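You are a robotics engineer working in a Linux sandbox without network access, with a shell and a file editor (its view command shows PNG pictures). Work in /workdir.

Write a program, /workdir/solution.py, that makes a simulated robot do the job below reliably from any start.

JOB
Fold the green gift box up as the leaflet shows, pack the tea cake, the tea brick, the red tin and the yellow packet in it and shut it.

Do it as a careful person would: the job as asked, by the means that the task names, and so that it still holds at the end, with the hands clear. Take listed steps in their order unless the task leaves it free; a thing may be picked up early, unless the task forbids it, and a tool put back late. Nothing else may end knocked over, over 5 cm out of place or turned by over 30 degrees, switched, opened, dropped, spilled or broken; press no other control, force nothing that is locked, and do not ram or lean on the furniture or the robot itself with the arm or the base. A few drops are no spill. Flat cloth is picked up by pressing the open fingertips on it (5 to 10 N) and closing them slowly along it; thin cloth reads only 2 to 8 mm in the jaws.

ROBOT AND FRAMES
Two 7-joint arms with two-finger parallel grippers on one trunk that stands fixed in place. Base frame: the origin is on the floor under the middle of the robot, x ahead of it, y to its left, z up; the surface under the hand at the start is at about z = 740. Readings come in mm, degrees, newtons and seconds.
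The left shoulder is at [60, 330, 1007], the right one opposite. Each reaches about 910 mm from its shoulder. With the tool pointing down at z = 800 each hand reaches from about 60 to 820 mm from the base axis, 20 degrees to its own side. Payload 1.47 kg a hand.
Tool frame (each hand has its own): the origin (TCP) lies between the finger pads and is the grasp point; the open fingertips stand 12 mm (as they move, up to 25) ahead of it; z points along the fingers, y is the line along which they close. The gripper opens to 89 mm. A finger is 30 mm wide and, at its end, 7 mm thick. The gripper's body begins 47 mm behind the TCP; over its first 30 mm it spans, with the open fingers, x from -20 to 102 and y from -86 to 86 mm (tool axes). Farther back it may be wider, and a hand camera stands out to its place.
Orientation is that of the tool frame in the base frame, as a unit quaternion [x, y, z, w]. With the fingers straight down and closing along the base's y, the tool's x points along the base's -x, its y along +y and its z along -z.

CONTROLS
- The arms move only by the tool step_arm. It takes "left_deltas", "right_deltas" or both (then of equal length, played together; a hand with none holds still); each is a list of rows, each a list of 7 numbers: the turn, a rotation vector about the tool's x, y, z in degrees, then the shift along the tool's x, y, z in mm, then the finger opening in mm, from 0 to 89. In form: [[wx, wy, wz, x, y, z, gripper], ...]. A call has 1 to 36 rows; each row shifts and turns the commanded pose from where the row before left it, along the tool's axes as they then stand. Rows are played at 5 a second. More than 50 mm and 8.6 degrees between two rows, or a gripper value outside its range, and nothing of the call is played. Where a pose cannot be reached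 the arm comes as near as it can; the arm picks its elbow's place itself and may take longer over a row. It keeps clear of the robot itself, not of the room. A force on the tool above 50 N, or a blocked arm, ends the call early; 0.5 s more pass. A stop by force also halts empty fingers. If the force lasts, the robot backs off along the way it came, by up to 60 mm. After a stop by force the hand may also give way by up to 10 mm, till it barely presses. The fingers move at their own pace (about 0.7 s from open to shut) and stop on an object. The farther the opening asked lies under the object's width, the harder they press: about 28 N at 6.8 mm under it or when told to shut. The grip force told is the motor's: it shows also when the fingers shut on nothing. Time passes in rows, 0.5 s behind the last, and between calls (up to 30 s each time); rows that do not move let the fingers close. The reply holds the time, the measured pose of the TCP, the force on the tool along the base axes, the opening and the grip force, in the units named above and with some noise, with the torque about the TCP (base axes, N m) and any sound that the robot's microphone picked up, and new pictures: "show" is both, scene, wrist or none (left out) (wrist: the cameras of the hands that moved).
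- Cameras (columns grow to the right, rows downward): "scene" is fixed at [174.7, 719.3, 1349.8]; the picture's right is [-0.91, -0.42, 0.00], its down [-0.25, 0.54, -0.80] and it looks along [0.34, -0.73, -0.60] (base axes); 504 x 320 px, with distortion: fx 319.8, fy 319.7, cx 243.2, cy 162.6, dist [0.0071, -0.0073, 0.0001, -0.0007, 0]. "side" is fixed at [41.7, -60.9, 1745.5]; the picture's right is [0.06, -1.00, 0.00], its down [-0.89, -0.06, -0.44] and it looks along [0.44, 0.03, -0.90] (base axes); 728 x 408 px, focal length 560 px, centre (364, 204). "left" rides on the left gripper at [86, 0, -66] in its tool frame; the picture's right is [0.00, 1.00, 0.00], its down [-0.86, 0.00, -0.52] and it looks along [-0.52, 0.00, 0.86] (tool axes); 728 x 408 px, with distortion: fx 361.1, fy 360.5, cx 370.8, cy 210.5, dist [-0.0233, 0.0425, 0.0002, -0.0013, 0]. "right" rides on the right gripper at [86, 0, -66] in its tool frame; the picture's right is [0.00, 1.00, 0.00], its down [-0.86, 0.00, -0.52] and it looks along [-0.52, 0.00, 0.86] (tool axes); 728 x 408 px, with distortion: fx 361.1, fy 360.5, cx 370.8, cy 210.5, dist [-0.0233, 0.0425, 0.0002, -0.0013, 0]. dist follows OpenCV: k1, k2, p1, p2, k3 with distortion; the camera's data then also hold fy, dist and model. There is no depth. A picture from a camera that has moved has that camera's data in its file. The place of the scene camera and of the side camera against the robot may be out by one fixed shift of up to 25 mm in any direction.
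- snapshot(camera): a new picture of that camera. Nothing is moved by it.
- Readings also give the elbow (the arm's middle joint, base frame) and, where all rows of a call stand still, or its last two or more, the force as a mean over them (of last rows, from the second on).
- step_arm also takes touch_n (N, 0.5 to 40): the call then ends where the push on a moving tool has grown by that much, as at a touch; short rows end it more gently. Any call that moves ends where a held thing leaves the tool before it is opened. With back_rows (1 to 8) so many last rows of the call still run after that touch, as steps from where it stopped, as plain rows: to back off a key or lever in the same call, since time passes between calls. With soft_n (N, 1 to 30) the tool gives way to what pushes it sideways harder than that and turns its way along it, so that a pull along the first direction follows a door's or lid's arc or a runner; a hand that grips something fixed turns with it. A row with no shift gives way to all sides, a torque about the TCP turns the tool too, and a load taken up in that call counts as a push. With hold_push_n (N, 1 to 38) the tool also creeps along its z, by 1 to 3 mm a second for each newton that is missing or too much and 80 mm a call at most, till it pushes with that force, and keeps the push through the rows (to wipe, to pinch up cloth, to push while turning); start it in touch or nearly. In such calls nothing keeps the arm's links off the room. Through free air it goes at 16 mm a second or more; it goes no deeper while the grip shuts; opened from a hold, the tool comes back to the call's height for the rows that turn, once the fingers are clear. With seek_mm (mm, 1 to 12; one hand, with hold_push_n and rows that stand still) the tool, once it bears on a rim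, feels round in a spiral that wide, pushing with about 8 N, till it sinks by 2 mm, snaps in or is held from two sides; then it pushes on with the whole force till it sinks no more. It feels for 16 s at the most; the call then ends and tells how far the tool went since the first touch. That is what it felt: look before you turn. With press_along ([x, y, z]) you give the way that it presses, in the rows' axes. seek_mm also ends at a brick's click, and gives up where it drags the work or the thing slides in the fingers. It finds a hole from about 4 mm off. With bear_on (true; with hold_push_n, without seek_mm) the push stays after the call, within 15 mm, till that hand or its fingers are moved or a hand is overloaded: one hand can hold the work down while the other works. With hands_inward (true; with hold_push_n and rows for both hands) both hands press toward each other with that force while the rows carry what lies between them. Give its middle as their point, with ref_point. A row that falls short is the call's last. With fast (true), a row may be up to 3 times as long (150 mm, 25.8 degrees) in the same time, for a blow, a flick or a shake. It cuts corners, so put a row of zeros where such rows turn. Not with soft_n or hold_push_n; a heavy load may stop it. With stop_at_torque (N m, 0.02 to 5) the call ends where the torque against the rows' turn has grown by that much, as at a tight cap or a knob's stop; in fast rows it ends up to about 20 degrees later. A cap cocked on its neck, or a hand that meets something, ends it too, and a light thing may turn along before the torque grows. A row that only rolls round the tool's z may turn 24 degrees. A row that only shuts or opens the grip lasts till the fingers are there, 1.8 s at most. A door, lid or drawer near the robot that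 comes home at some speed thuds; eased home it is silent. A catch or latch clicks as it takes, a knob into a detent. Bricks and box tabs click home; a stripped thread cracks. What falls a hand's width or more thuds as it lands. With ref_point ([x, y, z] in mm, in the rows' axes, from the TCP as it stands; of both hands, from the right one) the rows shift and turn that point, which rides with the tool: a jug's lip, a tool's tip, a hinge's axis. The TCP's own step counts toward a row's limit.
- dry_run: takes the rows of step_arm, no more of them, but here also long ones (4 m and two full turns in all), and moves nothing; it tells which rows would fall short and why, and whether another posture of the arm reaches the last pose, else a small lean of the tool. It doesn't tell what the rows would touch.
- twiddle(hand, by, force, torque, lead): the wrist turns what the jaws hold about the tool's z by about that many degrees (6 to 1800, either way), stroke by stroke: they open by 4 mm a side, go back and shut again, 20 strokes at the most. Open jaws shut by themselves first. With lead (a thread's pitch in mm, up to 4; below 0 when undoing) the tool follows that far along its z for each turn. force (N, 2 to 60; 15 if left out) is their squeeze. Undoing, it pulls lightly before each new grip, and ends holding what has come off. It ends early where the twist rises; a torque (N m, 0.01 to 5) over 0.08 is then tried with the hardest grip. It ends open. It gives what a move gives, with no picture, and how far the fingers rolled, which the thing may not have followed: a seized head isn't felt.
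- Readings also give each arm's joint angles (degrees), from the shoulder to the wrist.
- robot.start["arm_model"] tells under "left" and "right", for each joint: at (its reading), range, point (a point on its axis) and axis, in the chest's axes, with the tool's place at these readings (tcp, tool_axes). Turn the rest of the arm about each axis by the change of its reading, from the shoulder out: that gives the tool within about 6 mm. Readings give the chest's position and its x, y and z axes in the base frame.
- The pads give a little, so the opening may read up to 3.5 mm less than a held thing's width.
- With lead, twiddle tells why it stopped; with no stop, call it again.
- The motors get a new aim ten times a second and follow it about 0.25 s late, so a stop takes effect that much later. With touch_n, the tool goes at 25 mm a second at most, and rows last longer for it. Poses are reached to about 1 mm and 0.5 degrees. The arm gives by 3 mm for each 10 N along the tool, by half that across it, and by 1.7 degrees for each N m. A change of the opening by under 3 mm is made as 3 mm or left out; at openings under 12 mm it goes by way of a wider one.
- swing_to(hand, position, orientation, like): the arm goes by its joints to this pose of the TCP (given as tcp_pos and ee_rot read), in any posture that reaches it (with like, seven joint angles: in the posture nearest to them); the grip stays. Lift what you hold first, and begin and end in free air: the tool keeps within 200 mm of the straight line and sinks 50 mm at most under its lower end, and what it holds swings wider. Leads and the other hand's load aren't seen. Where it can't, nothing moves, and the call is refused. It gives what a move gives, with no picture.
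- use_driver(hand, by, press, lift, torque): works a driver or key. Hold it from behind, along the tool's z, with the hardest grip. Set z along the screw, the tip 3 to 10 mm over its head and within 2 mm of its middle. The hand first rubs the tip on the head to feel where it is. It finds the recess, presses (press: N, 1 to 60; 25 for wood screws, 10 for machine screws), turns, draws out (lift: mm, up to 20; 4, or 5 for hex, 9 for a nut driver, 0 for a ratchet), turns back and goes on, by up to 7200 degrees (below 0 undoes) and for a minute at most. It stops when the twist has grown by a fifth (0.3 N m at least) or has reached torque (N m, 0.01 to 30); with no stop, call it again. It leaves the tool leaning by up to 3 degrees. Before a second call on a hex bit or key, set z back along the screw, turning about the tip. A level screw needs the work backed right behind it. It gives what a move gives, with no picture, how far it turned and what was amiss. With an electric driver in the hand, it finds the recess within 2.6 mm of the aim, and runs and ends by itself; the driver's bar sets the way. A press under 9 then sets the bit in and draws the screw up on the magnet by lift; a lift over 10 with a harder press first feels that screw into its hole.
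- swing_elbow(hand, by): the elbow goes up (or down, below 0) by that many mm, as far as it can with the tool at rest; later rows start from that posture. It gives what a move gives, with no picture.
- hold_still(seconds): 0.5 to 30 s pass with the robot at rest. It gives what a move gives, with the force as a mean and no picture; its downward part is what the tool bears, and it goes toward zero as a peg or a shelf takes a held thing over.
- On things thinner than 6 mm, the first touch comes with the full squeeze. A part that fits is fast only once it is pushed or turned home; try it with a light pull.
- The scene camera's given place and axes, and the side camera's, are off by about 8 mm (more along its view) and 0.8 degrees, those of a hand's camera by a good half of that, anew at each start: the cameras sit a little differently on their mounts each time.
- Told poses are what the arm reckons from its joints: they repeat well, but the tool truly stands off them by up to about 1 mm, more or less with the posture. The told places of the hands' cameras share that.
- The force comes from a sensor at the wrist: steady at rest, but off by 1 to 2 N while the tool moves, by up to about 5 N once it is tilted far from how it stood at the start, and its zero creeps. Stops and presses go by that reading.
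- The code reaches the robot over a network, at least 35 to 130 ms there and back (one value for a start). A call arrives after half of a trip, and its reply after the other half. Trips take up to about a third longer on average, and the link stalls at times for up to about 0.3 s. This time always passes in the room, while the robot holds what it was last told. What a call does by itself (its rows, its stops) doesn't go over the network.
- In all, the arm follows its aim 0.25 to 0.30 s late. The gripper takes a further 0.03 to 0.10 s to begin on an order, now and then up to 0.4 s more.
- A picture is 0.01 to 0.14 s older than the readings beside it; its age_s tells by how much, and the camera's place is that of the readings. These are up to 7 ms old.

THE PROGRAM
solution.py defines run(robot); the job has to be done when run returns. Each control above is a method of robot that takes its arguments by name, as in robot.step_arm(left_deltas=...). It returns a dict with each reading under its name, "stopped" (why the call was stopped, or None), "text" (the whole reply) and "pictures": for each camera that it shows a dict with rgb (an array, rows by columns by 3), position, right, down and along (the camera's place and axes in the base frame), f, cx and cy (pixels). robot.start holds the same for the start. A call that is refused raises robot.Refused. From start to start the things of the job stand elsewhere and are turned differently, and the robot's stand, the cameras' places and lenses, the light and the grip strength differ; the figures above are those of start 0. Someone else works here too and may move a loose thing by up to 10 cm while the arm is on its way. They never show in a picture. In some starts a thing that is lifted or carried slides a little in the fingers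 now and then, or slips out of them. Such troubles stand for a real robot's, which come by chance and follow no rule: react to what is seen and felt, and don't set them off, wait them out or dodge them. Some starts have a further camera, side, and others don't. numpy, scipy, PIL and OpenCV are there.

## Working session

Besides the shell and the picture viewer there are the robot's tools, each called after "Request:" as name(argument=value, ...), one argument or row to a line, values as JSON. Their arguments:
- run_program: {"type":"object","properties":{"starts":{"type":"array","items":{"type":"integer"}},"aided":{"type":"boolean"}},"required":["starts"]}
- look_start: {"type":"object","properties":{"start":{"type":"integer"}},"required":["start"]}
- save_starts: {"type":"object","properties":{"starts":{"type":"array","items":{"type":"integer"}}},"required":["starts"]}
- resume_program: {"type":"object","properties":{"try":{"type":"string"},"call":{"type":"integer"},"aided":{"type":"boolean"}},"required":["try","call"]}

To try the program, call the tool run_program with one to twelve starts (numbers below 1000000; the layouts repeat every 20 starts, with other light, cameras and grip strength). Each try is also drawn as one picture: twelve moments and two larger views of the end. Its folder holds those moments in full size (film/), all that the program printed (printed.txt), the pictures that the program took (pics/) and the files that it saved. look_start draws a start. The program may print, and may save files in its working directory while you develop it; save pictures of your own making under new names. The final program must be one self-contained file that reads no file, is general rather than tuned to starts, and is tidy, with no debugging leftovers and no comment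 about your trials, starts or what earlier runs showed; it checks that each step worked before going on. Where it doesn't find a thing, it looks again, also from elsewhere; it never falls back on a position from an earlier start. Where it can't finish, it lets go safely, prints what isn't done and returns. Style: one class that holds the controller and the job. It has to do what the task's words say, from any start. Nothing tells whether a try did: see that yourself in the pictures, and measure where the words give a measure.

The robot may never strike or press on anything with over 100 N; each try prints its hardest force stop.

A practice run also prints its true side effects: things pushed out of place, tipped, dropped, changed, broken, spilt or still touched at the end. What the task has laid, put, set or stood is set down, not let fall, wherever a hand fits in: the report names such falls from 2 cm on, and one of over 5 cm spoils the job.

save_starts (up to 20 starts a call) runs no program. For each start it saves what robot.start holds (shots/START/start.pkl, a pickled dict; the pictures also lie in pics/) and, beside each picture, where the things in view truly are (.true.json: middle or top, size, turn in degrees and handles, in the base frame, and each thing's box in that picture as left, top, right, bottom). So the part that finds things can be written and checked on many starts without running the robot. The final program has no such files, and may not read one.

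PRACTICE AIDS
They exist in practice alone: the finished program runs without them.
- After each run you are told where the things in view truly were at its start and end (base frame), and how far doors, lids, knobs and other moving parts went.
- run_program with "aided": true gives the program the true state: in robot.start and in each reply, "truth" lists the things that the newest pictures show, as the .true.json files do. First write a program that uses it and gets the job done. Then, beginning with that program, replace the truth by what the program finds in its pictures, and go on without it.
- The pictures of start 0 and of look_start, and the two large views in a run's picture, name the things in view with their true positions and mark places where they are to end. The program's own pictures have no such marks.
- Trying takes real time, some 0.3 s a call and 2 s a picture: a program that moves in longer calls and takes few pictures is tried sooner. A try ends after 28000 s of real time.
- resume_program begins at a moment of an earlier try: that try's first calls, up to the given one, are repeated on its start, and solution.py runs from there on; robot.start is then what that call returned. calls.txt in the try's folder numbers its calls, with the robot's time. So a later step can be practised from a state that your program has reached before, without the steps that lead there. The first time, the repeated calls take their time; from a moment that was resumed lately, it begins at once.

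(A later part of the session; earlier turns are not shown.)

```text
  press r [ 2.7 43.4  5.4] F[ 1.   8.5 32.2] g31.8 box 534 20 741 -173 0
  hover mis 0.012 vs truth 0.8 2.6 -0.2 vs last 2.4 3.7 0.7
  square l [  0.4 -86.2 130.4] F[-0.6 -0.   0.1] g75.2 front=47 top=42 inner=7 rs=90 ls=91 rfe=90 lfe=88 box 534 20 741 -173 0
  pinch l [ -0.3 -92.7  51.1] F[ 2.2 -6.3  7.9] g16.4 front=36 top=89 inner=11 rs=90 ls=91 rfe=90 lfe=88 box 534 20 741 -173 0
Trouble while trying to lock the front wall: the front wall is not between the fingers.
  look mis 0.010 vs truth -2.7 -0.5 -0.9 vs last -1.0 0.6 0.0 front=55/47 top=31/48 inner=17/2 rs=91/90 ls=90/90 rfe=88/90 lfe=89/88 rbe=94/95 lbe=91/90
  tea cake 0.71 [-6. -3.] 
== lock the front wall t=899 cpu=205
pair -2 ('right', 14, -3, 42, 0, 1, 0)
  hover mis 0.005 vs truth -1.6 -3.6 -1.1 vs last 1.1 -3.1 -0.2
  press r [ 2.4 44.5  9.1] F[ 1.   8.8 37.3] g31.8 box 534 20 741 -173 0
  hover mis 0.012 vs truth 0.4 2.2 -0.1 vs last 3.1 3.6 0.8
  square l [ -0.5 -85.4 132.1] F[ 0.2 -0.  -0.1] g75.2 front=47 top=48 inner=2 rs=90 ls=91 rfe=90 lfe=88 box 534 21 741 -173 0
  pinch l [ -0.4 -92.2  51.4] F[ 2.3 -5.   5.9] g14.7 front=34 top=88 inner=14 rs=90 ls=91 rfe=90 lfe=88 box 534 21 741 -173 0
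Trouble while trying to lock the front wall: the front wall is not between the fingers.
  look mis 0.010 vs truth -1.9 -0.6 -0.9 vs last -0.2 0.9 -0.0 front=56/47 top=20/48 inner=28/1 rs=91/90 ls=90/90 rfe=88/90 lfe=89/88 rbe=94/95 lbe=90/90
  tea cake 0.72 [-6. -3.] 
Giving up: could not lock the front wall. Not done: lock the front wall; raise the right wing; raise the left wing; raise the tuck; turn the back ears in; pack the tea cake; pack the tea brick; pack the red tin; pack the yellow packet; lift the lid; shut the lid.
end t=1012 cpu=230 11:59:03

start 56: the program ran to its end; ended at 1416 s after 606 calls; force stops 0; side effects: none; picture: runs/071_start56/film.png
truly, at the start (base frame, mm): green gift box middle [572.0, 29.0, 741.0], turned -159.0 degrees; tea cake middle [548.0, 357.0, 750.0], turned -162.0 degrees; green gift box inside top [573.0, 27.0, 743.0], turned -159.0 degrees; tea brick middle [498.0, -319.0, 749.0], turned 55.0 degrees; red tin middle [685.0, 464.0, 750.0], turned 6.0 degrees; yellow packet middle [401.0, -286.0, 750.0], turned -41.0 degrees; green gift box right back ear middle [507.0, -109.0, 741.0], turned to 0.0 degrees (shut 90.0, open 0.0); green gift box right lid wing middle [554.0, -202.0, 741.0], turned to 0.0 degrees (shut 90.0, open 0.0); green gift box right side middle [469.0, -11.0, 741.0], turned to 0.0 degrees (shut 90.0, open 0.0); green gift box inner wall middle [515.0, 177.0, 741.0], turned to 0.0 degrees (shut 90.0, open 0.0); green gift box back wall middle [610.0, -70.0, 741.0], turned to -0.0 degrees (shut 90.0, open 0.0); green gift box lid middle [646.0, -163.0, 741.0], turned to 0.0 degrees (shut 90.0, open 0.0); green gift box wall top middle [525.0, 152.0, 741.0], turned to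 -0.0 degrees (shut 90.0, open 0.0); green gift box front wall middle [534.0, 127.0, 741.0], turned to -0.0 degrees (shut 90.0, open 0.0); green gift box lid flap middle [681.0, -252.0, 741.0], turned to 0.0 degrees (shut 90.0, open 0.0); green gift box right front ear middle [431.0, 89.0, 741.0], turned to -0.0 degrees (shut 90.0, open 0.0)
truly, at the end (base frame, mm): green gift box middle [499.0, 9.0, 741.0], turned -162.0 degrees; green gift box wall top middle [474.0, 83.0, 789.0], turned to 88.4 degrees (shut 90.0, open 0.0); green gift box front wall middle [473.0, 87.0, 765.0], turned to 89.4 degrees (shut 90.0, open 0.0); green gift box lid flap middle [477.0, 75.0, 780.0], turned to 89.5 degrees (shut 90.0, open 0.0); green gift box back wall middle [525.0, -70.0, 765.0], turned to 87.0 degrees (shut 90.0, open 0.0); green gift box right lid wing middle [421.0, -20.0, 776.0], turned to 87.6 degrees (shut 90.0, open 0.0); green gift box right side middle [416.0, -19.0, 765.0], turned to 89.4 degrees (shut 90.0, open 0.0)
truly, parts that move: green gift box right back ear turns from 90 (shut) to 0 (open) degrees: 0 at the start, -58.4 to 159.1 on the way, 89.4 at the end; green gift box right lid wing turns from 90 (shut) to 0 (open) degrees: 0 at the start, 0 to 142.3 on the way, 87.6 at the end; green gift box right side turns from 90 (shut) to 0 (open) degrees: 0 at the start, 0 to 154.5 on the way, 89.4 at the end; green gift box inner wall turns from 90 (shut) to 0 (open) degrees: 0 at the start, 0 to 108.3 on the way, 90.8 at the end; green gift box back wall turns from 90 (shut) to 0 (open) degrees: -0 at the start, -0.3 to 90.6 on the way, 87 at the end; green gift box lid turns from 90 (shut) to 0 (open) degrees: 0 at the start, -0.8 to 91.5 on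 the way, 89.1 at the end; green gift box wall top turns from 90 (shut) to 0 (open) degrees: -0 at the start, -0 to 97.4 on the way, 88.4 at the end; green gift box front wall turns from 90 (shut) to 0 (open) degrees: -0 at the start, -0.2 to 90.6 on the way, 89.4 at the end
box 497 9 741 -161 0
  down r [36.2 38.9  5.1] F[0.2 0.2 0.5] g49.6 box 497 9 741 -161 0
  look mis 0.003 vs truth -0.4 0.2 -0.1 vs last -0.1 -0.0 -0.1 front=90/89 top=87/87 inner=93/92 tuck=87/87 rs=90/90 ls=90/90 rfe=90/90 lfe=90/90 rbe=92/91 lbe=93/93 rw=84/85 lw=89/88
== lift the lid t=1229 cpu=196
pair 28 ('left', 22, 23, 100, 0, 0, 0)
  hover mis 0.001 vs truth -0.4 0.8 -0.1 vs last -0.0 0.6 -0.0
  press l [  0.6 -86.5  47.1] F[ 0.8 -0.4 16.2] g36.4 box 498 9 741 -161 0
  hover mis 0.007 vs truth -2.6 -1.4 0.1 vs last -1.2 -1.6 0.2
  pinch r [ 82.7 213.5  20.3] F[-1.  -0.3  0. ] g2.7 l [  0.6 -86.6  47. ] F[ 1.1 -0.9 16.4] g36.4 lid=-0 tuck=87 box 497 9 741 -161 0
  lift r [ 83.3 134.1 125.1] F[2.2 1.1 0.4] g2.7 l [  0.5 -86.8  46.5] F[ 0.9 -0.5 15.1] g36.4 lid=6 tuck=87 box 497 8 743 -162 1
  look mis 0.003 vs truth -1.0 0.2 0.7 vs last 0.4 -0.0 -0.3 front=90/89 top=87/87 inner=93/92 back=22/0 lid=-3/-1 tuck=86/87 rs=90/90 ls=90/90 rfe=90/90 lfe=90/90 rbe=91/91 lbe=94/93 rw=84/85 lw=90/88
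== shut the lid t=1281 cpu=206
pair 27 ('left', 22, 23, 63, 0, 0, 0)
  hover mis 0.001 vs truth -1.2 1.0 0.6 vs last -0.2 0.8 -0.0
  press l [  1.3 -86.1  46.9] F[ 0.6 -0.1 20.2] g37.2 box 498 9 741 -162 0
  hover mis 0.005 vs truth -1.0 1.5 1.4 vs last -0.0 1.3 0.8
  spread r [-57.7  34.6  36.2] F[ 0.5 -0.5 -0.2] g0.0 rs=89 ls=89 box 498 9 741 -162 0
  look mis 0.003 vs truth -0.4 -0.3 0.6 vs last 0.6 -0.5 -0.0 front=90/89 top=87/87 inner=93/92 back=22/20 lid=-3/-1 tuck=86/87 rs=90/89 ls=90/89 rfe=90/90 lfe=90/90 rbe=91/91 lbe=93/93 rw=84/85 lw=90/88
pair 28 ('left', 22, 22, 68, 0, 0, 0)
  hover mis 0.002 vs truth -0.5 0.4 0.6 vs last -0.1 0.7 -0.1
  press l [  2.3 -85.8  46.9] F[ 0.9 -0.3 20.5] g36.7 box 498 9 741 -162 0
  hover mis 0.003 vs truth -1.2 0.4 0.2 vs last 0.1 0.6 -0.5
  push r [-0.8 -9.3 93.1] F[-0.9  1.5  1.4] g36.0 back=91 lid=65 tuck=87 box 499 9 741 -162 0
  tuck r [ -0.4 -18.8  70. ] F[-0.8  0.9  2.1] g36.0 l [  2.  -86.1  48.8] F[ 1.3 -4.3 24.4] g37.2 lid=81 tuck=98 box 499 9 741 -162 0
  press r [ -0.7 -21.3  54.8] F[0.4 0.5 2.5] g36.0 lid=91 tuck=90 box 499 9 741 -162 0
  free r [ -0.2 -21.8  92.8] F[-0.4  0.1 -0.1] g36.0 lid=89 tuck=90 rw=88 lw=88 rs=89 ls=90 box 499 9 741 -162 0
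  look mis 0.007 vs truth -1.1 -0.2 0.9 vs last 0.2 0.1 0.2 front=90/89 top=87/88 inner=93/91 back=84/87 lid=91/89 tuck=88/90 rs=90/89 ls=90/90 rfe=90/90 lfe=90/90 rbe=91/89 lbe=93/89 rw=99/88 lw=88/88
The box is folded, packed and shut.
end t=1416 cpu=216 12:03:49

start 57: the program ran to its end; ended at 1136 s after 496 calls; force stops 1, the hardest at 50 N; side effects: none; picture: runs/071_start57/film.png
truly, at the start (base frame, mm): green gift box middle [442.0, 172.0, 741.0], turned 167.0 degrees; tea cake middle [468.0, 459.0, 750.0], turned 158.0 degrees; green gift box inside top [442.0, 171.0, 743.0], turned 167.0 degrees; tea brick middle [418.0, -205.0, 749.0], turned 11.0 degrees; red tin middle [286.0, 424.0, 750.0], turned -150.0 degrees; yellow packet middle [266.0, -248.0, 750.0], turned 90.0 degrees; green gift box lid middle [395.0, -27.0, 741.0], turned to 0.0 degrees (shut 90.0, open 0.0); green gift box lid flap middle [373.0, -120.0, 741.0], turned to 0.0 degrees (shut 90.0, open 0.0); green gift box right lid wing middle [297.0, -7.0, 741.0], turned to 0.0 degrees (shut 90.0, open 0.0); green gift box left lid wing middle [492.0, -53.0, 741.0], turned to 0.0 degrees (shut 90.0, open 0.0); green gift box back wall middle [418.0, 70.0, 741.0], turned to -0.0 degrees (shut 90.0, open 0.0); green gift box inner wall middle [479.0, 327.0, 741.0], turned to 0.0 degrees (shut 90.0, open 0.0); green gift box wall top middle [473.0, 301.0, 741.0], turned to -0.0 degrees (shut 90.0, open 0.0); green gift box right back ear middle [311.0, 96.0, 741.0], turned to 0.0 degrees (shut 90.0, open 0.0); green gift box left back ear middle [525.0, 45.0, 741.0], turned to 0.0 degrees (shut 90.0, open 0.0); green gift box right front ear middle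 [360.0, 302.0, 741.0], turned to -0.0 degrees (shut 90.0, open 0.0)
truly, at the end (base frame, mm): green gift box inside top [456.0, 170.0, 743.0], turned 168.0 degrees; green gift box wall top middle [473.0, 249.0, 789.0], turned to 89.1 degrees (shut 90.0, open 0.0); green gift box right front ear middle [417.0, 261.0, 765.0], turned to 89.6 degrees (shut 90.0, open 0.0); green gift box front wall middle [474.0, 252.0, 765.0], turned to 89.4 degrees (shut 90.0, open 0.0); green gift box lid flap middle [472.0, 242.0, 765.0], turned to 89.2 degrees (shut 90.0, open 0.0); green gift box lid middle [456.0, 167.0, 786.0], turned to 91.1 degrees (shut 90.0, open 0.0); green gift box right lid wing middle [375.0, 187.0, 768.0], turned to 87.7 degrees (shut 90.0, open 0.0); green gift box right side middle [372.0, 190.0, 765.0], turned to 89.6 degrees (shut 90.0, open 0.0); green gift box left side middle [541.0, 154.0, 765.0], turned to 89.3 degrees (shut 90.0, open 0.0); green gift box back wall middle [440.0, 92.0, 765.0], turned to 90.5 degrees (shut 90.0, open 0.0); gift box leaflet middle [767.0, 176.0, 873.0], turned -99.0 degrees
truly, parts that move: green gift box lid turns from 90 (shut) to 0 (open) degrees: 0 at the start, -0.8 to 91.1 on the way, 91.1 at the end; green gift box lid flap turns from 90 (shut) to 0 (open) degrees: 0 at the start, 0 to 143.5 on the way, 89.2 at the end; green gift box right lid wing turns from 90 (shut) to 0 (open) degrees: 0 at the start, 0 to 142.1 on the way, 87.7 at the end; green gift box left lid wing turns from 90 (shut) to 0 (open) degrees: 0 at the start, 0 to 144.6 on the way, 87.7 at the end; green gift box back wall turns from 90 (shut) to 0 (open) degrees: -0 at the start, -0.6 to 90.6 on the way, 90.5 at the end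; green gift box inner wall turns from 90 (shut) to 0 (open) degrees: 0 at the start, 0 to 107.6 on the way, 90 at the end; green gift box wall top turns from 90 (shut) to 0 (open) degrees: -0 at the start, -0 to 97.2 on the way, 89.1 at the end; green gift box right back ear turns from 90 (shut) to 0 (open) degrees: 0 at the start, -60 to 157.4 on the way, 92.1 at the end
173 741 167 0
  down l [36.3 39.1  4.4] F[-0.3 -0.1  0.4] g49.6 box 454 173 741 167 0
  look mis 0.002 vs truth 1.9 0.4 -0.1 vs last 0.1 0.1 -0.0 front=90/89 top=87/89 inner=93/90 tuck=84/85 rs=90/91 ls=90/90 rfe=90/90 lfe=90/90 rbe=92/92 lbe=90/91 rw=83/84 lw=86/86
== lift the lid t=951 cpu=146
pair 27 ('left', 22, 24, 73, 0, 0, 1)
  hover mis 0.002 vs truth -0.3 -1.4 -0.3 vs last -2.2 -1.8 -0.1
  press l [  0.7 -85.2  47.6] F[ 2.8  0.6 17.7] g36.8 box 454 173 741 167 0
  hover mis 0.000 vs truth 0.1 0.3 -0.2 vs last -1.8 -0.1 -0.0
  pinch r [-82.5 213.2  19. ] F[ 1.  -1.3 -0.1] g2.8 l [  0.7 -86.4  46.9] F[ 1.  -1.  14.4] g36.4 lid=0 tuck=85 box 455 172 741 167 0
  lift r [-84.9 133.8 124.8] F[-0.4  2.4 -0.4] g3.2 l [  0.5 -86.7  46.6] F[-0.4 -1.1 12.9] g36.4 lid=5 tuck=85 box 456 172 743 168 1
  look mis 0.002 vs truth 1.4 0.3 -0.4 vs last 1.5 -1.1 0.8 front=90/89 top=87/89 inner=93/90 back=19/0 lid=1/-1 tuck=83/85 rs=90/91 ls=90/90 rfe=90/90 lfe=90/90 rbe=92/92 lbe=90/91 rw=83/84 lw=86/86
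== shut the lid t=996 cpu=155
pair 28 ('left', 22, 24, 63, 0, 0, 0)
  hover mis 0.002 vs truth -1.1 -1.1 -0.7 vs last -2.5 -1.4 -0.4
  press l [  1.5 -84.6  47.7] F[ 0.6  0.  20.5] g36.8 box 456 172 741 168 0
  hover mis 0.007 vs truth 1.2 1.0 -0.6 vs last -0.2 0.7 -0.2
  spread r [-58.9  35.6  35.4] F[-0.2  0.2 -0.2] g0.0 rs=90 ls=89 box 456 172 741 168 0
  look mis 0.002 vs truth 1.6 0.4 0.0 vs last 0.3 0.0 0.4 front=90/89 top=87/89 inner=93/90 back=19/21 lid=1/-1 tuck=83/85 rs=90/90 ls=90/89 rfe=90/90 lfe=90/90 rbe=92/92 lbe=90/91 rw=83/84 lw=86/86
pair 26 ('left', 22, 21, 68, 0, 0, 0)
  hover mis 0.004 vs truth -0.7 -1.0 -0.2 vs last -2.3 -1.4 -0.2
  press l [  1.4 -85.5  47.5] F[ 1.6  0.5 17. ] g36.0 box 456 172 741 168 0
  hover mis 0.010 vs truth 4.1 2.2 -0.7 vs last 2.4 1.9 -0.7
  push r [-0.8 -9.4 94.3] F[-0.5  1.3  1.1] g35.6 back=91 lid=64 tuck=85 box 457 172 741 168 0
  tuck r [ -0.4 -19.1  71.2] F[-0.4  2.1  2.6] g35.6 l [  0.7 -85.8  49.5] F[ 2.2 -2.2 19.1] g36.4 lid=80 tuck=99 box 457 172 741 168 0
  press r [ -0.6 -21.8  55.4] F[0.2 0.2 2.4] g35.6 lid=91 tuck=90 box 457 172 741 168 0
  free r [ -0.3 -22.2  94.2] F[ 0.3  0.1 -0.1] g35.6 lid=91 tuck=89 rw=88 lw=88 ls=89 box 457 172 741 168 0
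  look mis 0.005 vs truth 1.3 0.1 -0.4 vs last 0.7 -0.3 -0.4 front=90/89 top=87/89 inner=93/90 back=89/90 lid=91/91 tuck=87/89 rs=90/90 ls=90/89 rfe=90/90 lfe=90/90 rbe=92/92 lbe=92/91 rw=83/88 lw=88/88
The box is folded, packed and shut.
end t=1136 cpu=173 11:58:59

start 58: the program ran to its end; ended at 1176 s after 457 calls; force stops 0; side effects: none; picture: runs/071_start58/film.png
truly, at the start (base frame, mm): green gift box middle [455.0, 59.0, 741.0], turned -149.0 degrees; tea cake middle [747.0, 229.0, 750.0], turned -170.0 degrees; green gift box inside top [456.0, 58.0, 743.0], turned -149.0 degrees; tea brick middle [559.0, -300.0, 749.0], turned -109.0 degrees; red tin middle [619.0, 279.0, 750.0], turned -66.0 degrees; yellow packet middle [652.0, -260.0, 750.0], turned 59.0 degrees; green gift box left front ear middle [493.0, 208.0, 741.0], turned to -0.0 degrees (shut 90.0, open 0.0); green gift box wall top middle [386.0, 172.0, 741.0], turned to -0.0 degrees (shut 90.0, open 0.0); green gift box inner wall middle [372.0, 194.0, 741.0], turned to 0.0 degrees (shut 90.0, open 0.0); green gift box front wall middle [400.0, 149.0, 741.0], turned to -0.0 degrees (shut 90.0, open 0.0); green gift box left side middle [549.0, 117.0, 741.0], turned to 0.0 degrees (shut 90.0, open 0.0); green gift box right front ear middle [305.0, 93.0, 741.0], turned to -0.0 degrees (shut 90.0, open 0.0); green gift box left back ear middle [604.0, 27.0, 741.0], turned to 0.0 degrees (shut 90.0, open 0.0); green gift box right back ear middle [416.0, -88.0, 741.0], turned to 0.0 degrees (shut 90.0, open 0.0); green gift box right side middle [361.0, 2.0, 741.0], turned to 0.0 degrees (shut 90.0, open 0.0); green gift box right lid wing middle [479.0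, -171.0, 741.0], turned to 0.0 degrees (shut 90.0, open 0.0)
truly, at the end (base frame, mm): green gift box middle [472.0, 151.0, 741.0], turned 178.0 degrees; tea cake middle [747.0, 229.0, 750.0], turned -170.0 degrees; green gift box inside top [472.0, 149.0, 743.0], turned 178.0 degrees; tea brick middle [559.0, -300.0, 749.0], turned -109.0 degrees; red tin middle [619.0, 279.0, 750.0], turned -66.0 degrees; yellow packet middle [656.0, -352.0, 750.0], turned 56.0 degrees; green gift box inner wall middle [477.0, 262.0, 806.0], turned to -0.4 degrees (shut 90.0, open 0.0); green gift box wall top middle [477.0, 264.0, 780.0], turned to 45.3 degrees (shut 90.0, open 0.0); green gift box right front ear middle [419.0, 232.0, 765.0], turned to 89.2 degrees (shut 90.0, open 0.0); green gift box front wall middle [476.0, 248.0, 759.0], turned to 47.5 degrees (shut 90.0, open 0.0); green gift box left front ear middle [534.0, 227.0, 766.0], turned to 88.6 degrees (shut 90.0, open 0.0); green gift box right side middle [386.0, 154.0, 765.0], turned to 90.5 degrees (shut 90.0, open 0.0); green gift box lid flap middle [459.0, -149.0, 757.0], turned to 1.3 degrees (shut 90.0, open 0.0); green gift box left side middle [559.0, 147.0, 765.0], turned to 87.9 degrees (shut 90.0, open 0.0); green gift box right back ear middle [409.0, 80.0, 765.0], turned to 100.5 degrees (shut 90.0, open 0.0); green gift box left back ear middle [530.0, 65.0, 766.0], turned to 80.4 degrees (shut 90.0, open 0.0)
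truly, parts that move: green gift box left front ear turns from 90 (shut) to 0 (open) degrees: -0 at the start, -37.1 to 153.7 on the way, 88.6 at the end; green gift box wall top turns from 90 (shut) to 0 (open) degrees: -0 at the start, -0 to 99 on the way, 45.3 at the end; green gift box inner wall turns from 90 (shut) to 0 (open) degrees: 0 at the start, -14.7 to 51.8 on the way, -0.4 at the end; green gift box front wall turns from 90 (shut) to 0 (open) degrees: -0 at the start, -0.1 to 88.4 on the way, 47.5 at the end; green gift box left side turns from 90 (shut) to 0 (open) degrees: 0 at the start, 0 to 148.9 on the way, 87.9 at the end; green gift box right front ear turns from 90 (shut) to 0 (open) degrees: -0 at the start, -68 to 154.7 on the way, 89.2 at the end; green gift box left back ear turns from 90 (shut) to 0 (open) degrees: 0 at the start, -37.1 to 167.2 on the way, 80.4 at the end; green gift box right back ear turns from 90 (shut) to 0 (open) degrees: 0 at the start, -67.9 to 172 on the way, 100.5 at the end
8.7 35.9] g32.5 box 448 75 741 -150 0
  hover mis 0.008 vs truth 0.6 2.1 -0.3 vs last -0.0 2.5 0.1
  square l [ -0.  -87.5 130.5] F[-0.7 -0.2  0.8] g75.2 front=48 top=46 inner=-3 rs=92 ls=88 rfe=89 lfe=89 box 448 76 741 -149 0
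  pinch l [  0.2 -93.5  49.4] F[ 0.3 -7.3  7.2] g13.5 front=30 top=99 inner=6 rs=92 ls=88 rfe=89 lfe=89 box 448 76 741 -149 0
Trouble while trying to lock the front wall: the front wall is not between the fingers.
searches 4
  look mis 0.003 vs truth -0.2 1.2 -0.2 vs last 2.1 75.5 -33.8 front=33/39 top=28/33 inner=14/-2 back=7/0 tuck=4/1 rs=94/92 ls=77/77 rfe=88/89 lfe=88/89 rbe=102/101 lbe=80/80 rw=5/0 lw=2/0
== lock the front wall t=1034 cpu=308
== make room t=1034 cpu=308
slide (30, 0, 0)
pair 30 ('left', 25, 24, 71, 0, 0, 0)
  hover mis 0.032 vs truth -1.9 0.5 -0.2 vs last -1.7 -0.7 -0.0
  press l [ 25.  -18.4   2.2] F[ 0.5 -0.4 11.8] g61.2 box 451 150 741 177 0
  hover mis 0.005 vs truth 0.4 1.2 -0.4 vs last 0.7 0.0 -0.2
  press r [ 24.8 206.3   2.3] F[ 1.   1.  10.5] g60.8 box 451 150 741 177 0
  slid l [ -2.9 -19.9   2.2] F[ 3.8 -0.4  8.6] g60.8 r [ -1.8 204.4   1.5] F[ 5.   1.  10.3] g61.5 box 474 151 741 177 0
  look mis 0.005 vs truth 1.4 0.0 -0.1 vs last -5.3 -0.1 0.2 front=34/40 top=28/33 inner=14/-2 back=-2/0 lid=6/-1 tuck=6/1 rs=90/92 ls=78/77 rfe=87/89 lfe=87/89 rbe=101/101 lbe=80/80 rw=5/1 lw=4/0
  yellow packet 0.62 [ 4. -6.] 0
pair 16 ('right', 22, 13, 42, 0, 1, 0)
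  hover mis 0.007 vs truth 0.7 -5.1 0.1 vs last -0.7 -5.1 0.2
  shift 5.1
  press r [ 1.6 44.8  9.1] F[ 2.   6.6 35.6] g31.2 box 474 151 741 177 0
  hover mis 0.021 vs truth 2.3 0.9 0.7 vs last 0.9 1.9 0.8
  square l [   0.2 -108.6  117.9] F[-0.2 -0.1  0. ] g75.2 front=40 top=33 inner=-2 rs=91 ls=88 rfe=89 lfe=89 box 475 152 741 177 0
  pinch l [ -0.5 -93.8  52.3] F[ 2.3 -7.6  8.7] g15.2 front=36 top=90 inner=6 rs=91 ls=88 rfe=89 lfe=89 box 474 151 741 177 0
Trouble while trying to lock the front wall: the front wall is not between the fingers.
  look mis 0.005 vs truth 1.7 0.1 -0.7 vs last -1.7 0.1 0.3 front=47/48 top=51/45 inner=-2/-0 back=2/5 lid=3/-2 tuck=2/1 rs=88/90 ls=89/88 rfe=88/89 lfe=89/89 rbe=101/101 lbe=80/80 rw=4/1 lw=3/0
  yellow packet 0.62 [ 4. -6.] 0
Giving up: could not lock the front wall. Not done: lock the front wall; raise the right wing; raise the left wing; raise the tuck; turn the back ears in; pack the tea cake; pack the tea brick; pack the red tin; pack the yellow packet; lift the lid; shut the lid.
end t=1176 cpu=328 12:04:08

start 59: the program ran to its end; ended at 1290 s after 567 calls; force stops 0; side effects: none; picture: runs/071_start59/film.png
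truly, at the start (base frame, mm): green gift box middle [414.0, 21.0, 741.0], turned -21.0 degrees; tea cake middle [642.0, 427.0, 750.0], turned 126.0 degrees; green gift box inside top [414.0, 22.0, 743.0], turned -21.0 degrees; tea brick middle [333.0, -417.0, 749.0], turned -167.0 degrees; red tin middle [335.0, 464.0, 750.0], turned -125.0 degrees; yellow packet middle [366.0, -264.0, 750.0], turned 141.0 degrees; green gift box right front ear middle [477.0, -119.0, 741.0], turned to -0.0 degrees (shut 90.0, open 0.0); green gift box lid flap middle [522.0, 301.0, 741.0], turned to 0.0 degrees (shut 90.0, open 0.0); green gift box right side middle [516.0, -19.0, 741.0], turned to 0.0 degrees (shut 90.0, open 0.0); gift box leaflet middle [737.0, -35.0, 873.0], turned -81.0 degrees; green gift box inner wall middle [356.0, -127.0, 741.0], turned to 0.0 degrees (shut 90.0, open 0.0); green gift box wall top middle [366.0, -102.0, 741.0], turned to -0.0 degrees (shut 90.0, open 0.0); green gift box front wall middle [376.0, -77.0, 741.0], turned to -0.0 degrees (shut 90.0, open 0.0); green gift box lid middle [488.0, 212.0, 741.0], turned to 0.0 degrees (shut 90.0, open 0.0); green gift box right lid wing middle [582.0, 179.0, 741.0], turned to 0.0 degrees (shut 90.0, open 0.0); green gift box left lid wing middle [395.0, 251.0, 741.0], turned to 0.0 degrees (shut 90.0, open 0.0)
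truly, at the end (base frame, mm): green gift box left back ear middle [382.0, 129.0, 765.0], turned to 101.7 degrees (shut 90.0, open 0.0); green gift box back wall middle [442.0, 118.0, 765.0], turned to 90.6 degrees (shut 90.0, open 0.0); green gift box lid middle [418.0, 45.0, 788.0], turned to 89.9 degrees (shut 90.0, open 0.0); green gift box left lid wing middle [338.0, 68.0, 770.0], turned to 87.6 degrees (shut 90.0, open 0.0); green gift box left side middle [334.0, 68.0, 765.0], turned to 89.2 degrees (shut 90.0, open 0.0); green gift box wall top middle [391.0, -34.0, 789.0], turned to 87.0 degrees (shut 90.0, open 0.0); green gift box front wall middle [390.0, -37.0, 765.0], turned to 89.4 degrees (shut 90.0, open 0.0); green gift box inner wall middle [393.0, -30.0, 766.0], turned to 92.1 degrees (shut 90.0, open 0.0); green gift box lid flap middle [394.0, -27.0, 768.0], turned to 90.4 degrees (shut 90.0, open 0.0)
truly, parts that move: green gift box right front ear turns from 90 (shut) to 0 (open) degrees: -0 at the start, -49.8 to 150.8 on the way, 89.6 at the end; green gift box lid flap turns from 90 (shut) to 0 (open) degrees: 0 at the start, 0 to 144.9 on the way, 90.4 at the end; green gift box right side turns from 90 (shut) to 0 (open) degrees: 0 at the start, 0 to 152.2 on the way, 89.2 at the end; green gift box inner wall turns from 90 (shut) to 0 (open) degrees: 0 at the start, 0 to 107.4 on the way, 92.1 at the end; green gift box wall top turns from 90 (shut) to 0 (open) degrees: -0 at the start, -0 to 97.8 on the way, 87 at the end; green gift box front wall turns from 90 (shut) to 0 (open) degrees: -0 at the start, -0.1 to 90.6 on the way, 89.4 at the end; green gift box lid turns from 90 (shut) to 0 (open) degrees: 0 at the start, -1 to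 89.9 on the way, 89.9 at the end; green gift box right lid wing turns from 90 (shut) to 0 (open) degrees: 0 at the start, 0 to 139.2 on the way, 87.6 at the end
box 415 39 741 -18 0
  down l [37.4 38.4  5.4] F[0.1 0.4 2. ] g49.6 box 415 39 741 -18 0
  look mis 0.003 vs truth -0.9 -0.3 -0.3 vs last -0.2 0.1 -0.0 front=90/89 top=87/86 inner=93/93 tuck=83/85 rs=90/90 ls=90/90 rfe=90/90 lfe=90/90 rbe=93/92 lbe=104/102 rw=83/82 lw=85/87
== lift the lid t=1107 cpu=189
pair 28 ('right', 24, 24, 39, 0, 0, 0)
  hover mis 0.002 vs truth -0.8 -0.3 -0.2 vs last 0.1 -0.0 0.1
  press r [ -1.6 -86.5  46.4] F[-0.8 -0.9 19. ] g37.4 box 415 39 741 -18 0
  hover mis 0.002 vs truth -1.8 0.7 -0.6 vs last -0.9 0.9 -0.3
  pinch l [ 82.8 213.1  19.3] F[-1.  -2.2  0.8] g3.0 r [ -1.5 -86.7  46.2] F[-0.2 -0.7 18. ] g37.4 lid=-0 tuck=85 box 416 40 741 -18 0
  lift l [ 83.8 134.9 125.7] F[-1.4  1.7 -1.2] g3.0 r [ -1.1 -87.3  45.6] F[-0.1 -2.  18.9] g37.4 lid=5 tuck=85 box 416 40 744 -18 2
  look mis 0.002 vs truth -0.7 -0.5 0.2 vs last 1.3 0.8 -0.5 front=90/89 top=87/86 inner=93/93 back=18/0 tuck=83/85 rs=90/90 ls=90/90 rfe=90/90 lfe=90/90 rbe=93/92 lbe=104/102 rw=81/82 lw=86/87
== shut the lid t=1148 cpu=199
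pair 27 ('right', 22, 23, 63, 0, 0, 0)
  hover mis 0.001 vs truth -0.2 -0.7 0.2 vs last 0.5 -0.2 -0.0
  press r [ -1.2 -85.5  46.8] F[-0.8 -1.6 20.7] g37.7 box 416 40 741 -19 0
  hover mis 0.008 vs truth -0.5 0.7 0.1 vs last 0.2 1.2 -0.1
  spread l [-58.   35.3  35.1] F[-0.3 -0.5 -0.2] g0.0 rs=89 ls=89 box 416 40 741 -18 0
  look mis 0.003 vs truth -0.8 -0.3 -0.7 vs last -0.1 0.2 0.1 front=90/89 top=87/86 inner=93/93 back=18/20 tuck=84/85 rs=90/89 ls=90/89 rfe=90/90 lfe=90/90 rbe=93/92 lbe=105/102 rw=81/82 lw=86/87
pair 28 ('right', 22, 23, 68, 0, 0, 0)
  hover mis 0.002 vs truth 0.1 -0.4 -0.8 vs last 0.9 -0.1 -0.1
  press r [ -1.3 -86.3  46.4] F[-0.5  0.6 18.4] g37.4 box 416 40 741 -18 0
  hover mis 0.018 vs truth -0.5 -3.3 0.0 vs last 0.3 -3.0 0.8
  shift 4.1
  push l [ 1.4 -9.7 95.8] F[0.5 1.3 0.9] g35.9 back=91 lid=63 tuck=85 box 416 40 741 -18 0
  tuck l [  2.2 -19.6  71.5] F[0.1 1.6 1. ] g36.3 r [ -0.7 -87.8  48.7] F[-0.5 -4.9 22.2] g37.4 lid=80 tuck=97 box 416 40 741 -18 0
  press l [  1.9 -21.6  56.7] F[-0.3 -0.1  2.2] g36.3 lid=90 tuck=91 box 416 40 741 -18 0
  free l [  1.7 -21.6  95. ] F[ 0.3  0.5 -0.4] g36.3 lid=90 tuck=90 rw=88 lw=88 rs=89 box 416 41 741 -18 0
  look mis 0.004 vs truth -0.3 -0.5 -0.3 vs last 0.5 0.8 0.4 front=90/89 top=87/87 inner=93/92 back=91/91 lid=94/90 tuck=88/90 rs=90/89 ls=90/89 rfe=90/90 lfe=90/90 rbe=94/92 lbe=104/102 rw=88/88 lw=88/88
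The box is folded, packed and shut.
end t=1290 cpu=221 12:01:38

start 60: the program ran to its end; ended at 1170 s after 526 calls; force stops 0; side effects: none; picture: runs/071_start60/film.png
truly, at the start (base frame, mm): green gift box middle [443.0, 84.0, 741.0], turned -177.0 degrees; tea cake middle [552.0, 333.0, 750.0], turned -88.0 degrees; green gift box inside top [444.0, 83.0, 743.0], turned -177.0 degrees; tea brick middle [517.0, -395.0, 749.0], turned 95.0 degrees; red tin middle [378.0, 382.0, 750.0], turned 154.0 degrees; yellow packet middle [354.0, -461.0, 750.0], turned 141.0 degrees; green gift box lid flap middle [458.0, -216.0, 741.0], turned to 0.0 degrees (shut 90.0, open 0.0); green gift box lid middle [453.0, -121.0, 741.0], turned to 0.0 degrees (shut 90.0, open 0.0); green gift box left lid wing middle [554.0, -119.0, 741.0], turned to 0.0 degrees (shut 90.0, open 0.0); green gift box right lid wing middle [354.0, -129.0, 741.0], turned to 0.0 degrees (shut 90.0, open 0.0); green gift box back wall middle [449.0, -21.0, 741.0], turned to -0.0 degrees (shut 90.0, open 0.0); green gift box left back ear middle [558.0, -15.0, 741.0], turned to 0.0 degrees (shut 90.0, open 0.0); green gift box right back ear middle [339.0, -26.0, 741.0], turned to 0.0 degrees (shut 90.0, open 0.0); green gift box right front ear middle [328.0, 186.0, 741.0], turned to -0.0 degrees (shut 90.0, open 0.0); green gift box right side middle [333.0, 79.0, 741.0], turned to 0.0 degrees (shut 90.0, open 0.0); green gift box front wall middle [438.0, 189.0, 741.0], turned to -0.0 degrees (shut 90.0, open 0.0)
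truly, at the end (base frame, mm): green gift box middle [442.0, 84.0, 741.0], turned 176.0 degrees; green gift box wall top middle [448.0, 163.0, 789.0], turned to 88.0 degrees (shut 90.0, open 0.0); green gift box front wall middle [448.0, 166.0, 765.0], turned to 89.4 degrees (shut 90.0, open 0.0); green gift box lid flap middle [447.0, 156.0, 770.0], turned to 90.8 degrees (shut 90.0, open 0.0); green gift box inner wall middle [448.0, 159.0, 766.0], turned to 91.2 degrees (shut 90.0, open 0.0); green gift box lid middle [441.0, 80.0, 789.0], turned to 89.4 degrees (shut 90.0, open 0.0); green gift box right lid wing middle [359.0, 90.0, 771.0], turned to 87.6 degrees (shut 90.0, open 0.0); green gift box right side middle [355.0, 91.0, 765.0], turned to 89.1 degrees (shut 90.0, open 0.0); green gift box left side middle [528.0, 78.0, 765.0], turned to 89.1 degrees (shut 90.0, open 0.0)
truly, parts that move: green gift box lid flap turns from 90 (shut) to 0 (open) degrees: 0 at the start, 0 to 145 on the way, 90.8 at the end; green gift box lid turns from 90 (shut) to 0 (open) degrees: 0 at the start, -0.9 to 89.4 on the way, 89.4 at the end; green gift box left lid wing turns from 90 (shut) to 0 (open) degrees: 0 at the start, 0 to 145.9 on the way, 87.6 at the end; green gift box right lid wing turns from 90 (shut) to 0 (open) degrees: 0 at the start, 0 to 140.8 on the way, 87.6 at the end; green gift box back wall turns from 90 (shut) to 0 (open) degrees: -0 at the start, -0.4 to 90.6 on the way, 90.4 at the end; green gift box left back ear turns from 90 (shut) to 0 (open) degrees: 0 at the start, -60.3 to 157.2 on the way, 91.7 at the end; green gift box right back ear turns from 90 (shut) to 0 (open) degrees: 0 at the start, -59.5 to 157.8 on the way, 91.5 at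 the end; green gift box right front ear turns from 90 (shut) to 0 (open) degrees: -0 at the start, -59.6 to 154.2 on the way, 89.6 at the end
x 440 85 741 175 0
  down r [35.7 38.8  4.7] F[-0.7  0.   0.8] g49.5 box 440 85 741 175 0
  look mis 0.006 vs truth -0.3 1.5 -0.0 vs last 0.1 0.1 0.0 front=90/89 top=87/88 inner=93/91 tuck=82/86 rs=90/90 ls=90/90 rfe=90/90 lfe=90/90 rbe=90/92 lbe=91/92 rw=84/83 lw=87/86
== lift the lid t=982 cpu=167
pair 27 ('left', 22, 22, 107, 0, 0, 1)
  hover mis 0.003 vs truth -1.0 -0.6 0.1 vs last -0.7 -2.2 0.1
  press l [  1.5 -85.3  47.5] F[ 1.5  0.6 17.2] g36.9 box 440 85 741 175 0
  hover mis 0.015 vs truth -1.1 0.6 -0.2 vs last -0.8 -0.9 -0.2
  pinch r [-82.8 213.3  20. ] F[ 2.  -0.8  0. ] g2.7 l [  1.2 -85.8  47.3] F[ 1.2  0.2 16.1] g36.9 lid=0 tuck=86 box 440 85 741 175 0
  lift r [-84.5 133.8 125.8] F[-0.2  3.5  0.1] g3.3 l [  0.8 -87.1  46.7] F[ 0.8 -1.6 15.5] g36.9 lid=4 tuck=86 box 441 85 744 175 2
  look mis 0.005 vs truth -0.2 -0.2 0.5 vs last 1.1 -1.8 0.5 front=90/89 top=87/88 inner=93/91 back=16/0 lid=3/-1 tuck=83/86 rs=90/90 ls=90/90 rfe=90/90 lfe=90/90 rbe=93/92 lbe=92/92 rw=83/83 lw=85/86
== shut the lid t=1034 cpu=177
pair 28 ('left', 22, 24, 63, 0, 0, 0)
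  hover mis 0.003 vs truth -0.7 -1.0 0.5 vs last -0.5 -0.8 -0.0
  press l [  0.5 -84.8  48.1] F[ 1.4  0.6 18.2] g37.2 box 441 85 741 175 0
  hover mis 0.009 vs truth 1.8 -0.3 0.0 vs last 2.0 -0.1 -0.5
  spread r [-57.9  35.   36. ] F[-0.2  0.2 -0.1] g0.0 rs=89 ls=89 box 442 85 741 176 0
  look mis 0.005 vs truth 0.7 0.1 -0.5 vs last 1.9 0.3 -0.0 front=90/89 top=87/88 inner=93/91 back=17/20 lid=2/-1 tuck=83/86 rs=90/89 ls=90/89 rfe=90/90 lfe=90/90 rbe=92/92 lbe=92/92 rw=83/83 lw=86/86
pair 28 ('left', 22, 22, 68, 0, 0, 0)
  hover mis 0.005 vs truth -1.2 -0.7 -0.1 vs last -1.9 -0.8 0.3
  press l [  1.4 -85.6  47.7] F[ 0.5  0.3 19.9] g37.2 box 442 85 741 176 0
  hover mis 0.020 vs truth -4.5 1.9 1.8 vs last -5.1 1.8 1.3
  push r [ 0.1 -9.3 97.3] F[-0.2  1.3  0.9] g35.7 back=91 lid=63 tuck=86 box 442 85 741 176 0
  tuck r [ -0.  -19.6  74.2] F[-0.2  0.5  1.5] g35.7 l [  1.2 -86.2  49.8] F[ 1.3 -3.5 22.2] g37.2 lid=79 tuck=98 box 442 85 741 175 0
  press r [ -0.  -21.9  57.6] F[-0.3 -0.2  0.9] g35.7 lid=89 tuck=91 box 442 84 741 175 0
  free r [ -0.  -21.8  97.5] F[ 0.  -0.2  0.1] g35.7 lid=89 tuck=91 rw=88 lw=88 ls=89 box 442 84 741 176 0
  look mis 0.008 vs truth 1.8 -0.3 -0.5 vs last 1.2 -1.4 -0.1 front=90/89 top=87/88 inner=93/91 back=90/90 lid=92/89 tuck=88/91 rs=90/89 ls=90/89 rfe=90/90 lfe=90/90 rbe=91/92 lbe=94/92 rw=88/88 lw=88/88
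The box is folded, packed and shut.
end t=1170 cpu=197 12:00:33

start 61: the program ran to its end; ended at 1459 s after 608 calls; force stops 0; side effects: none; picture: runs/071_start61/film.png
truly, at the start (base frame, mm): green gift box middle [548.0, 59.0, 741.0], turned 165.0 degrees; tea cake middle [720.0, 303.0, 750.0], turned 33.0 degrees; green gift box inside top [548.0, 57.0, 743.0], turned 165.0 degrees; tea brick middle [694.0, -190.0, 749.0], turned 78.0 degrees; red tin middle [496.0, 517.0, 750.0], turned 180.0 degrees; yellow packet middle [651.0, -279.0, 750.0], turned 97.0 degrees; green gift box lid middle [493.0, -139.0, 741.0], turned to 0.0 degrees (shut 90.0, open 0.0); green gift box right lid wing middle [396.0, -115.0, 741.0], turned to 0.0 degrees (shut 90.0, open 0.0); green gift box back wall middle [520.0, -43.0, 741.0], turned to -0.0 degrees (shut 90.0, open 0.0); green gift box right back ear middle [414.0, -13.0, 741.0], turned to 0.0 degrees (shut 90.0, open 0.0); green gift box inner wall middle [590.0, 212.0, 741.0], turned to 0.0 degrees (shut 90.0, open 0.0); green gift box lid flap middle [468.0, -231.0, 741.0], turned to 0.0 degrees (shut 90.0, open 0.0); green gift box wall top middle [583.0, 186.0, 741.0], turned to -0.0 degrees (shut 90.0, open 0.0); green gift box left lid wing middle [589.0, -169.0, 741.0], turned to 0.0 degrees (shut 90.0, open 0.0); green gift box right front ear middle [471.0, 192.0, 741.0], turned to -0.0 degrees (shut 90.0, open 0.0); green gift box front wall middle [576.0, 160.0, 741.0], turned to -0.0 degrees (shut 90.0, open 0.0)
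truly, at the end (base frame, mm): green gift box middle [535.0, 64.0, 741.0], turned 171.0 degrees; green gift box inside top [535.0, 63.0, 743.0], turned 171.0 degrees; green gift box wall top middle [548.0, 142.0, 789.0], turned to 87.8 degrees (shut 90.0, open 0.0); green gift box front wall middle [548.0, 145.0, 765.0], turned to 89.4 degrees (shut 90.0, open 0.0); green gift box inner wall middle [547.0, 138.0, 766.0], turned to 91.3 degrees (shut 90.0, open 0.0); green gift box lid flap middle [546.0, 134.0, 764.0], turned to 86.5 degrees (shut 90.0, open 0.0); green gift box right side middle [450.0, 78.0, 765.0], turned to 89.5 degrees (shut 90.0, open 0.0); green gift box right lid wing middle [453.0, 74.0, 767.0], turned to 87.7 degrees (shut 90.0, open 0.0); green gift box lid middle [534.0, 59.0, 786.0], turned to 93.4 degrees (shut 90.0, open 0.0)
truly, parts that move: green gift box lid turns from 90 (shut) to 0 (open) degrees: 0 at the start, -0.8 to 93.4 on the way, 93.4 at the end; green gift box right lid wing turns from 90 (shut) to 0 (open) degrees: 0 at the start, 0 to 144.4 on the way, 87.7 at the end; green gift box back wall turns from 90 (shut) to 0 (open) degrees: -0 at the start, -0.2 to 90.8 on the way, 88.7 at the end; green gift box right back ear turns from 90 (shut) to 0 (open) degrees: 0 at the start, -69.9 to 172 on the way, 90.2 at the end; green gift box inner wall turns from 90 (shut) to 0 (open) degrees: 0 at the start, 0 to 107.6 on the way, 91.3 at the end; green gift box lid flap turns from 90 (shut) to 0 (open) degrees: 0 at the start, 0 to 142.8 on the way, 86.5 at the end; green gift box wall top turns from 90 (shut) to 0 (open) degrees: -0 at the start, -0 to 97.7 on the way, 87.8 at the end; green gift box left lid wing turns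 from 90 (shut) to 0 (open) degrees: 0 at the start, 0 to 142.3 on the way, 87.7 at the end
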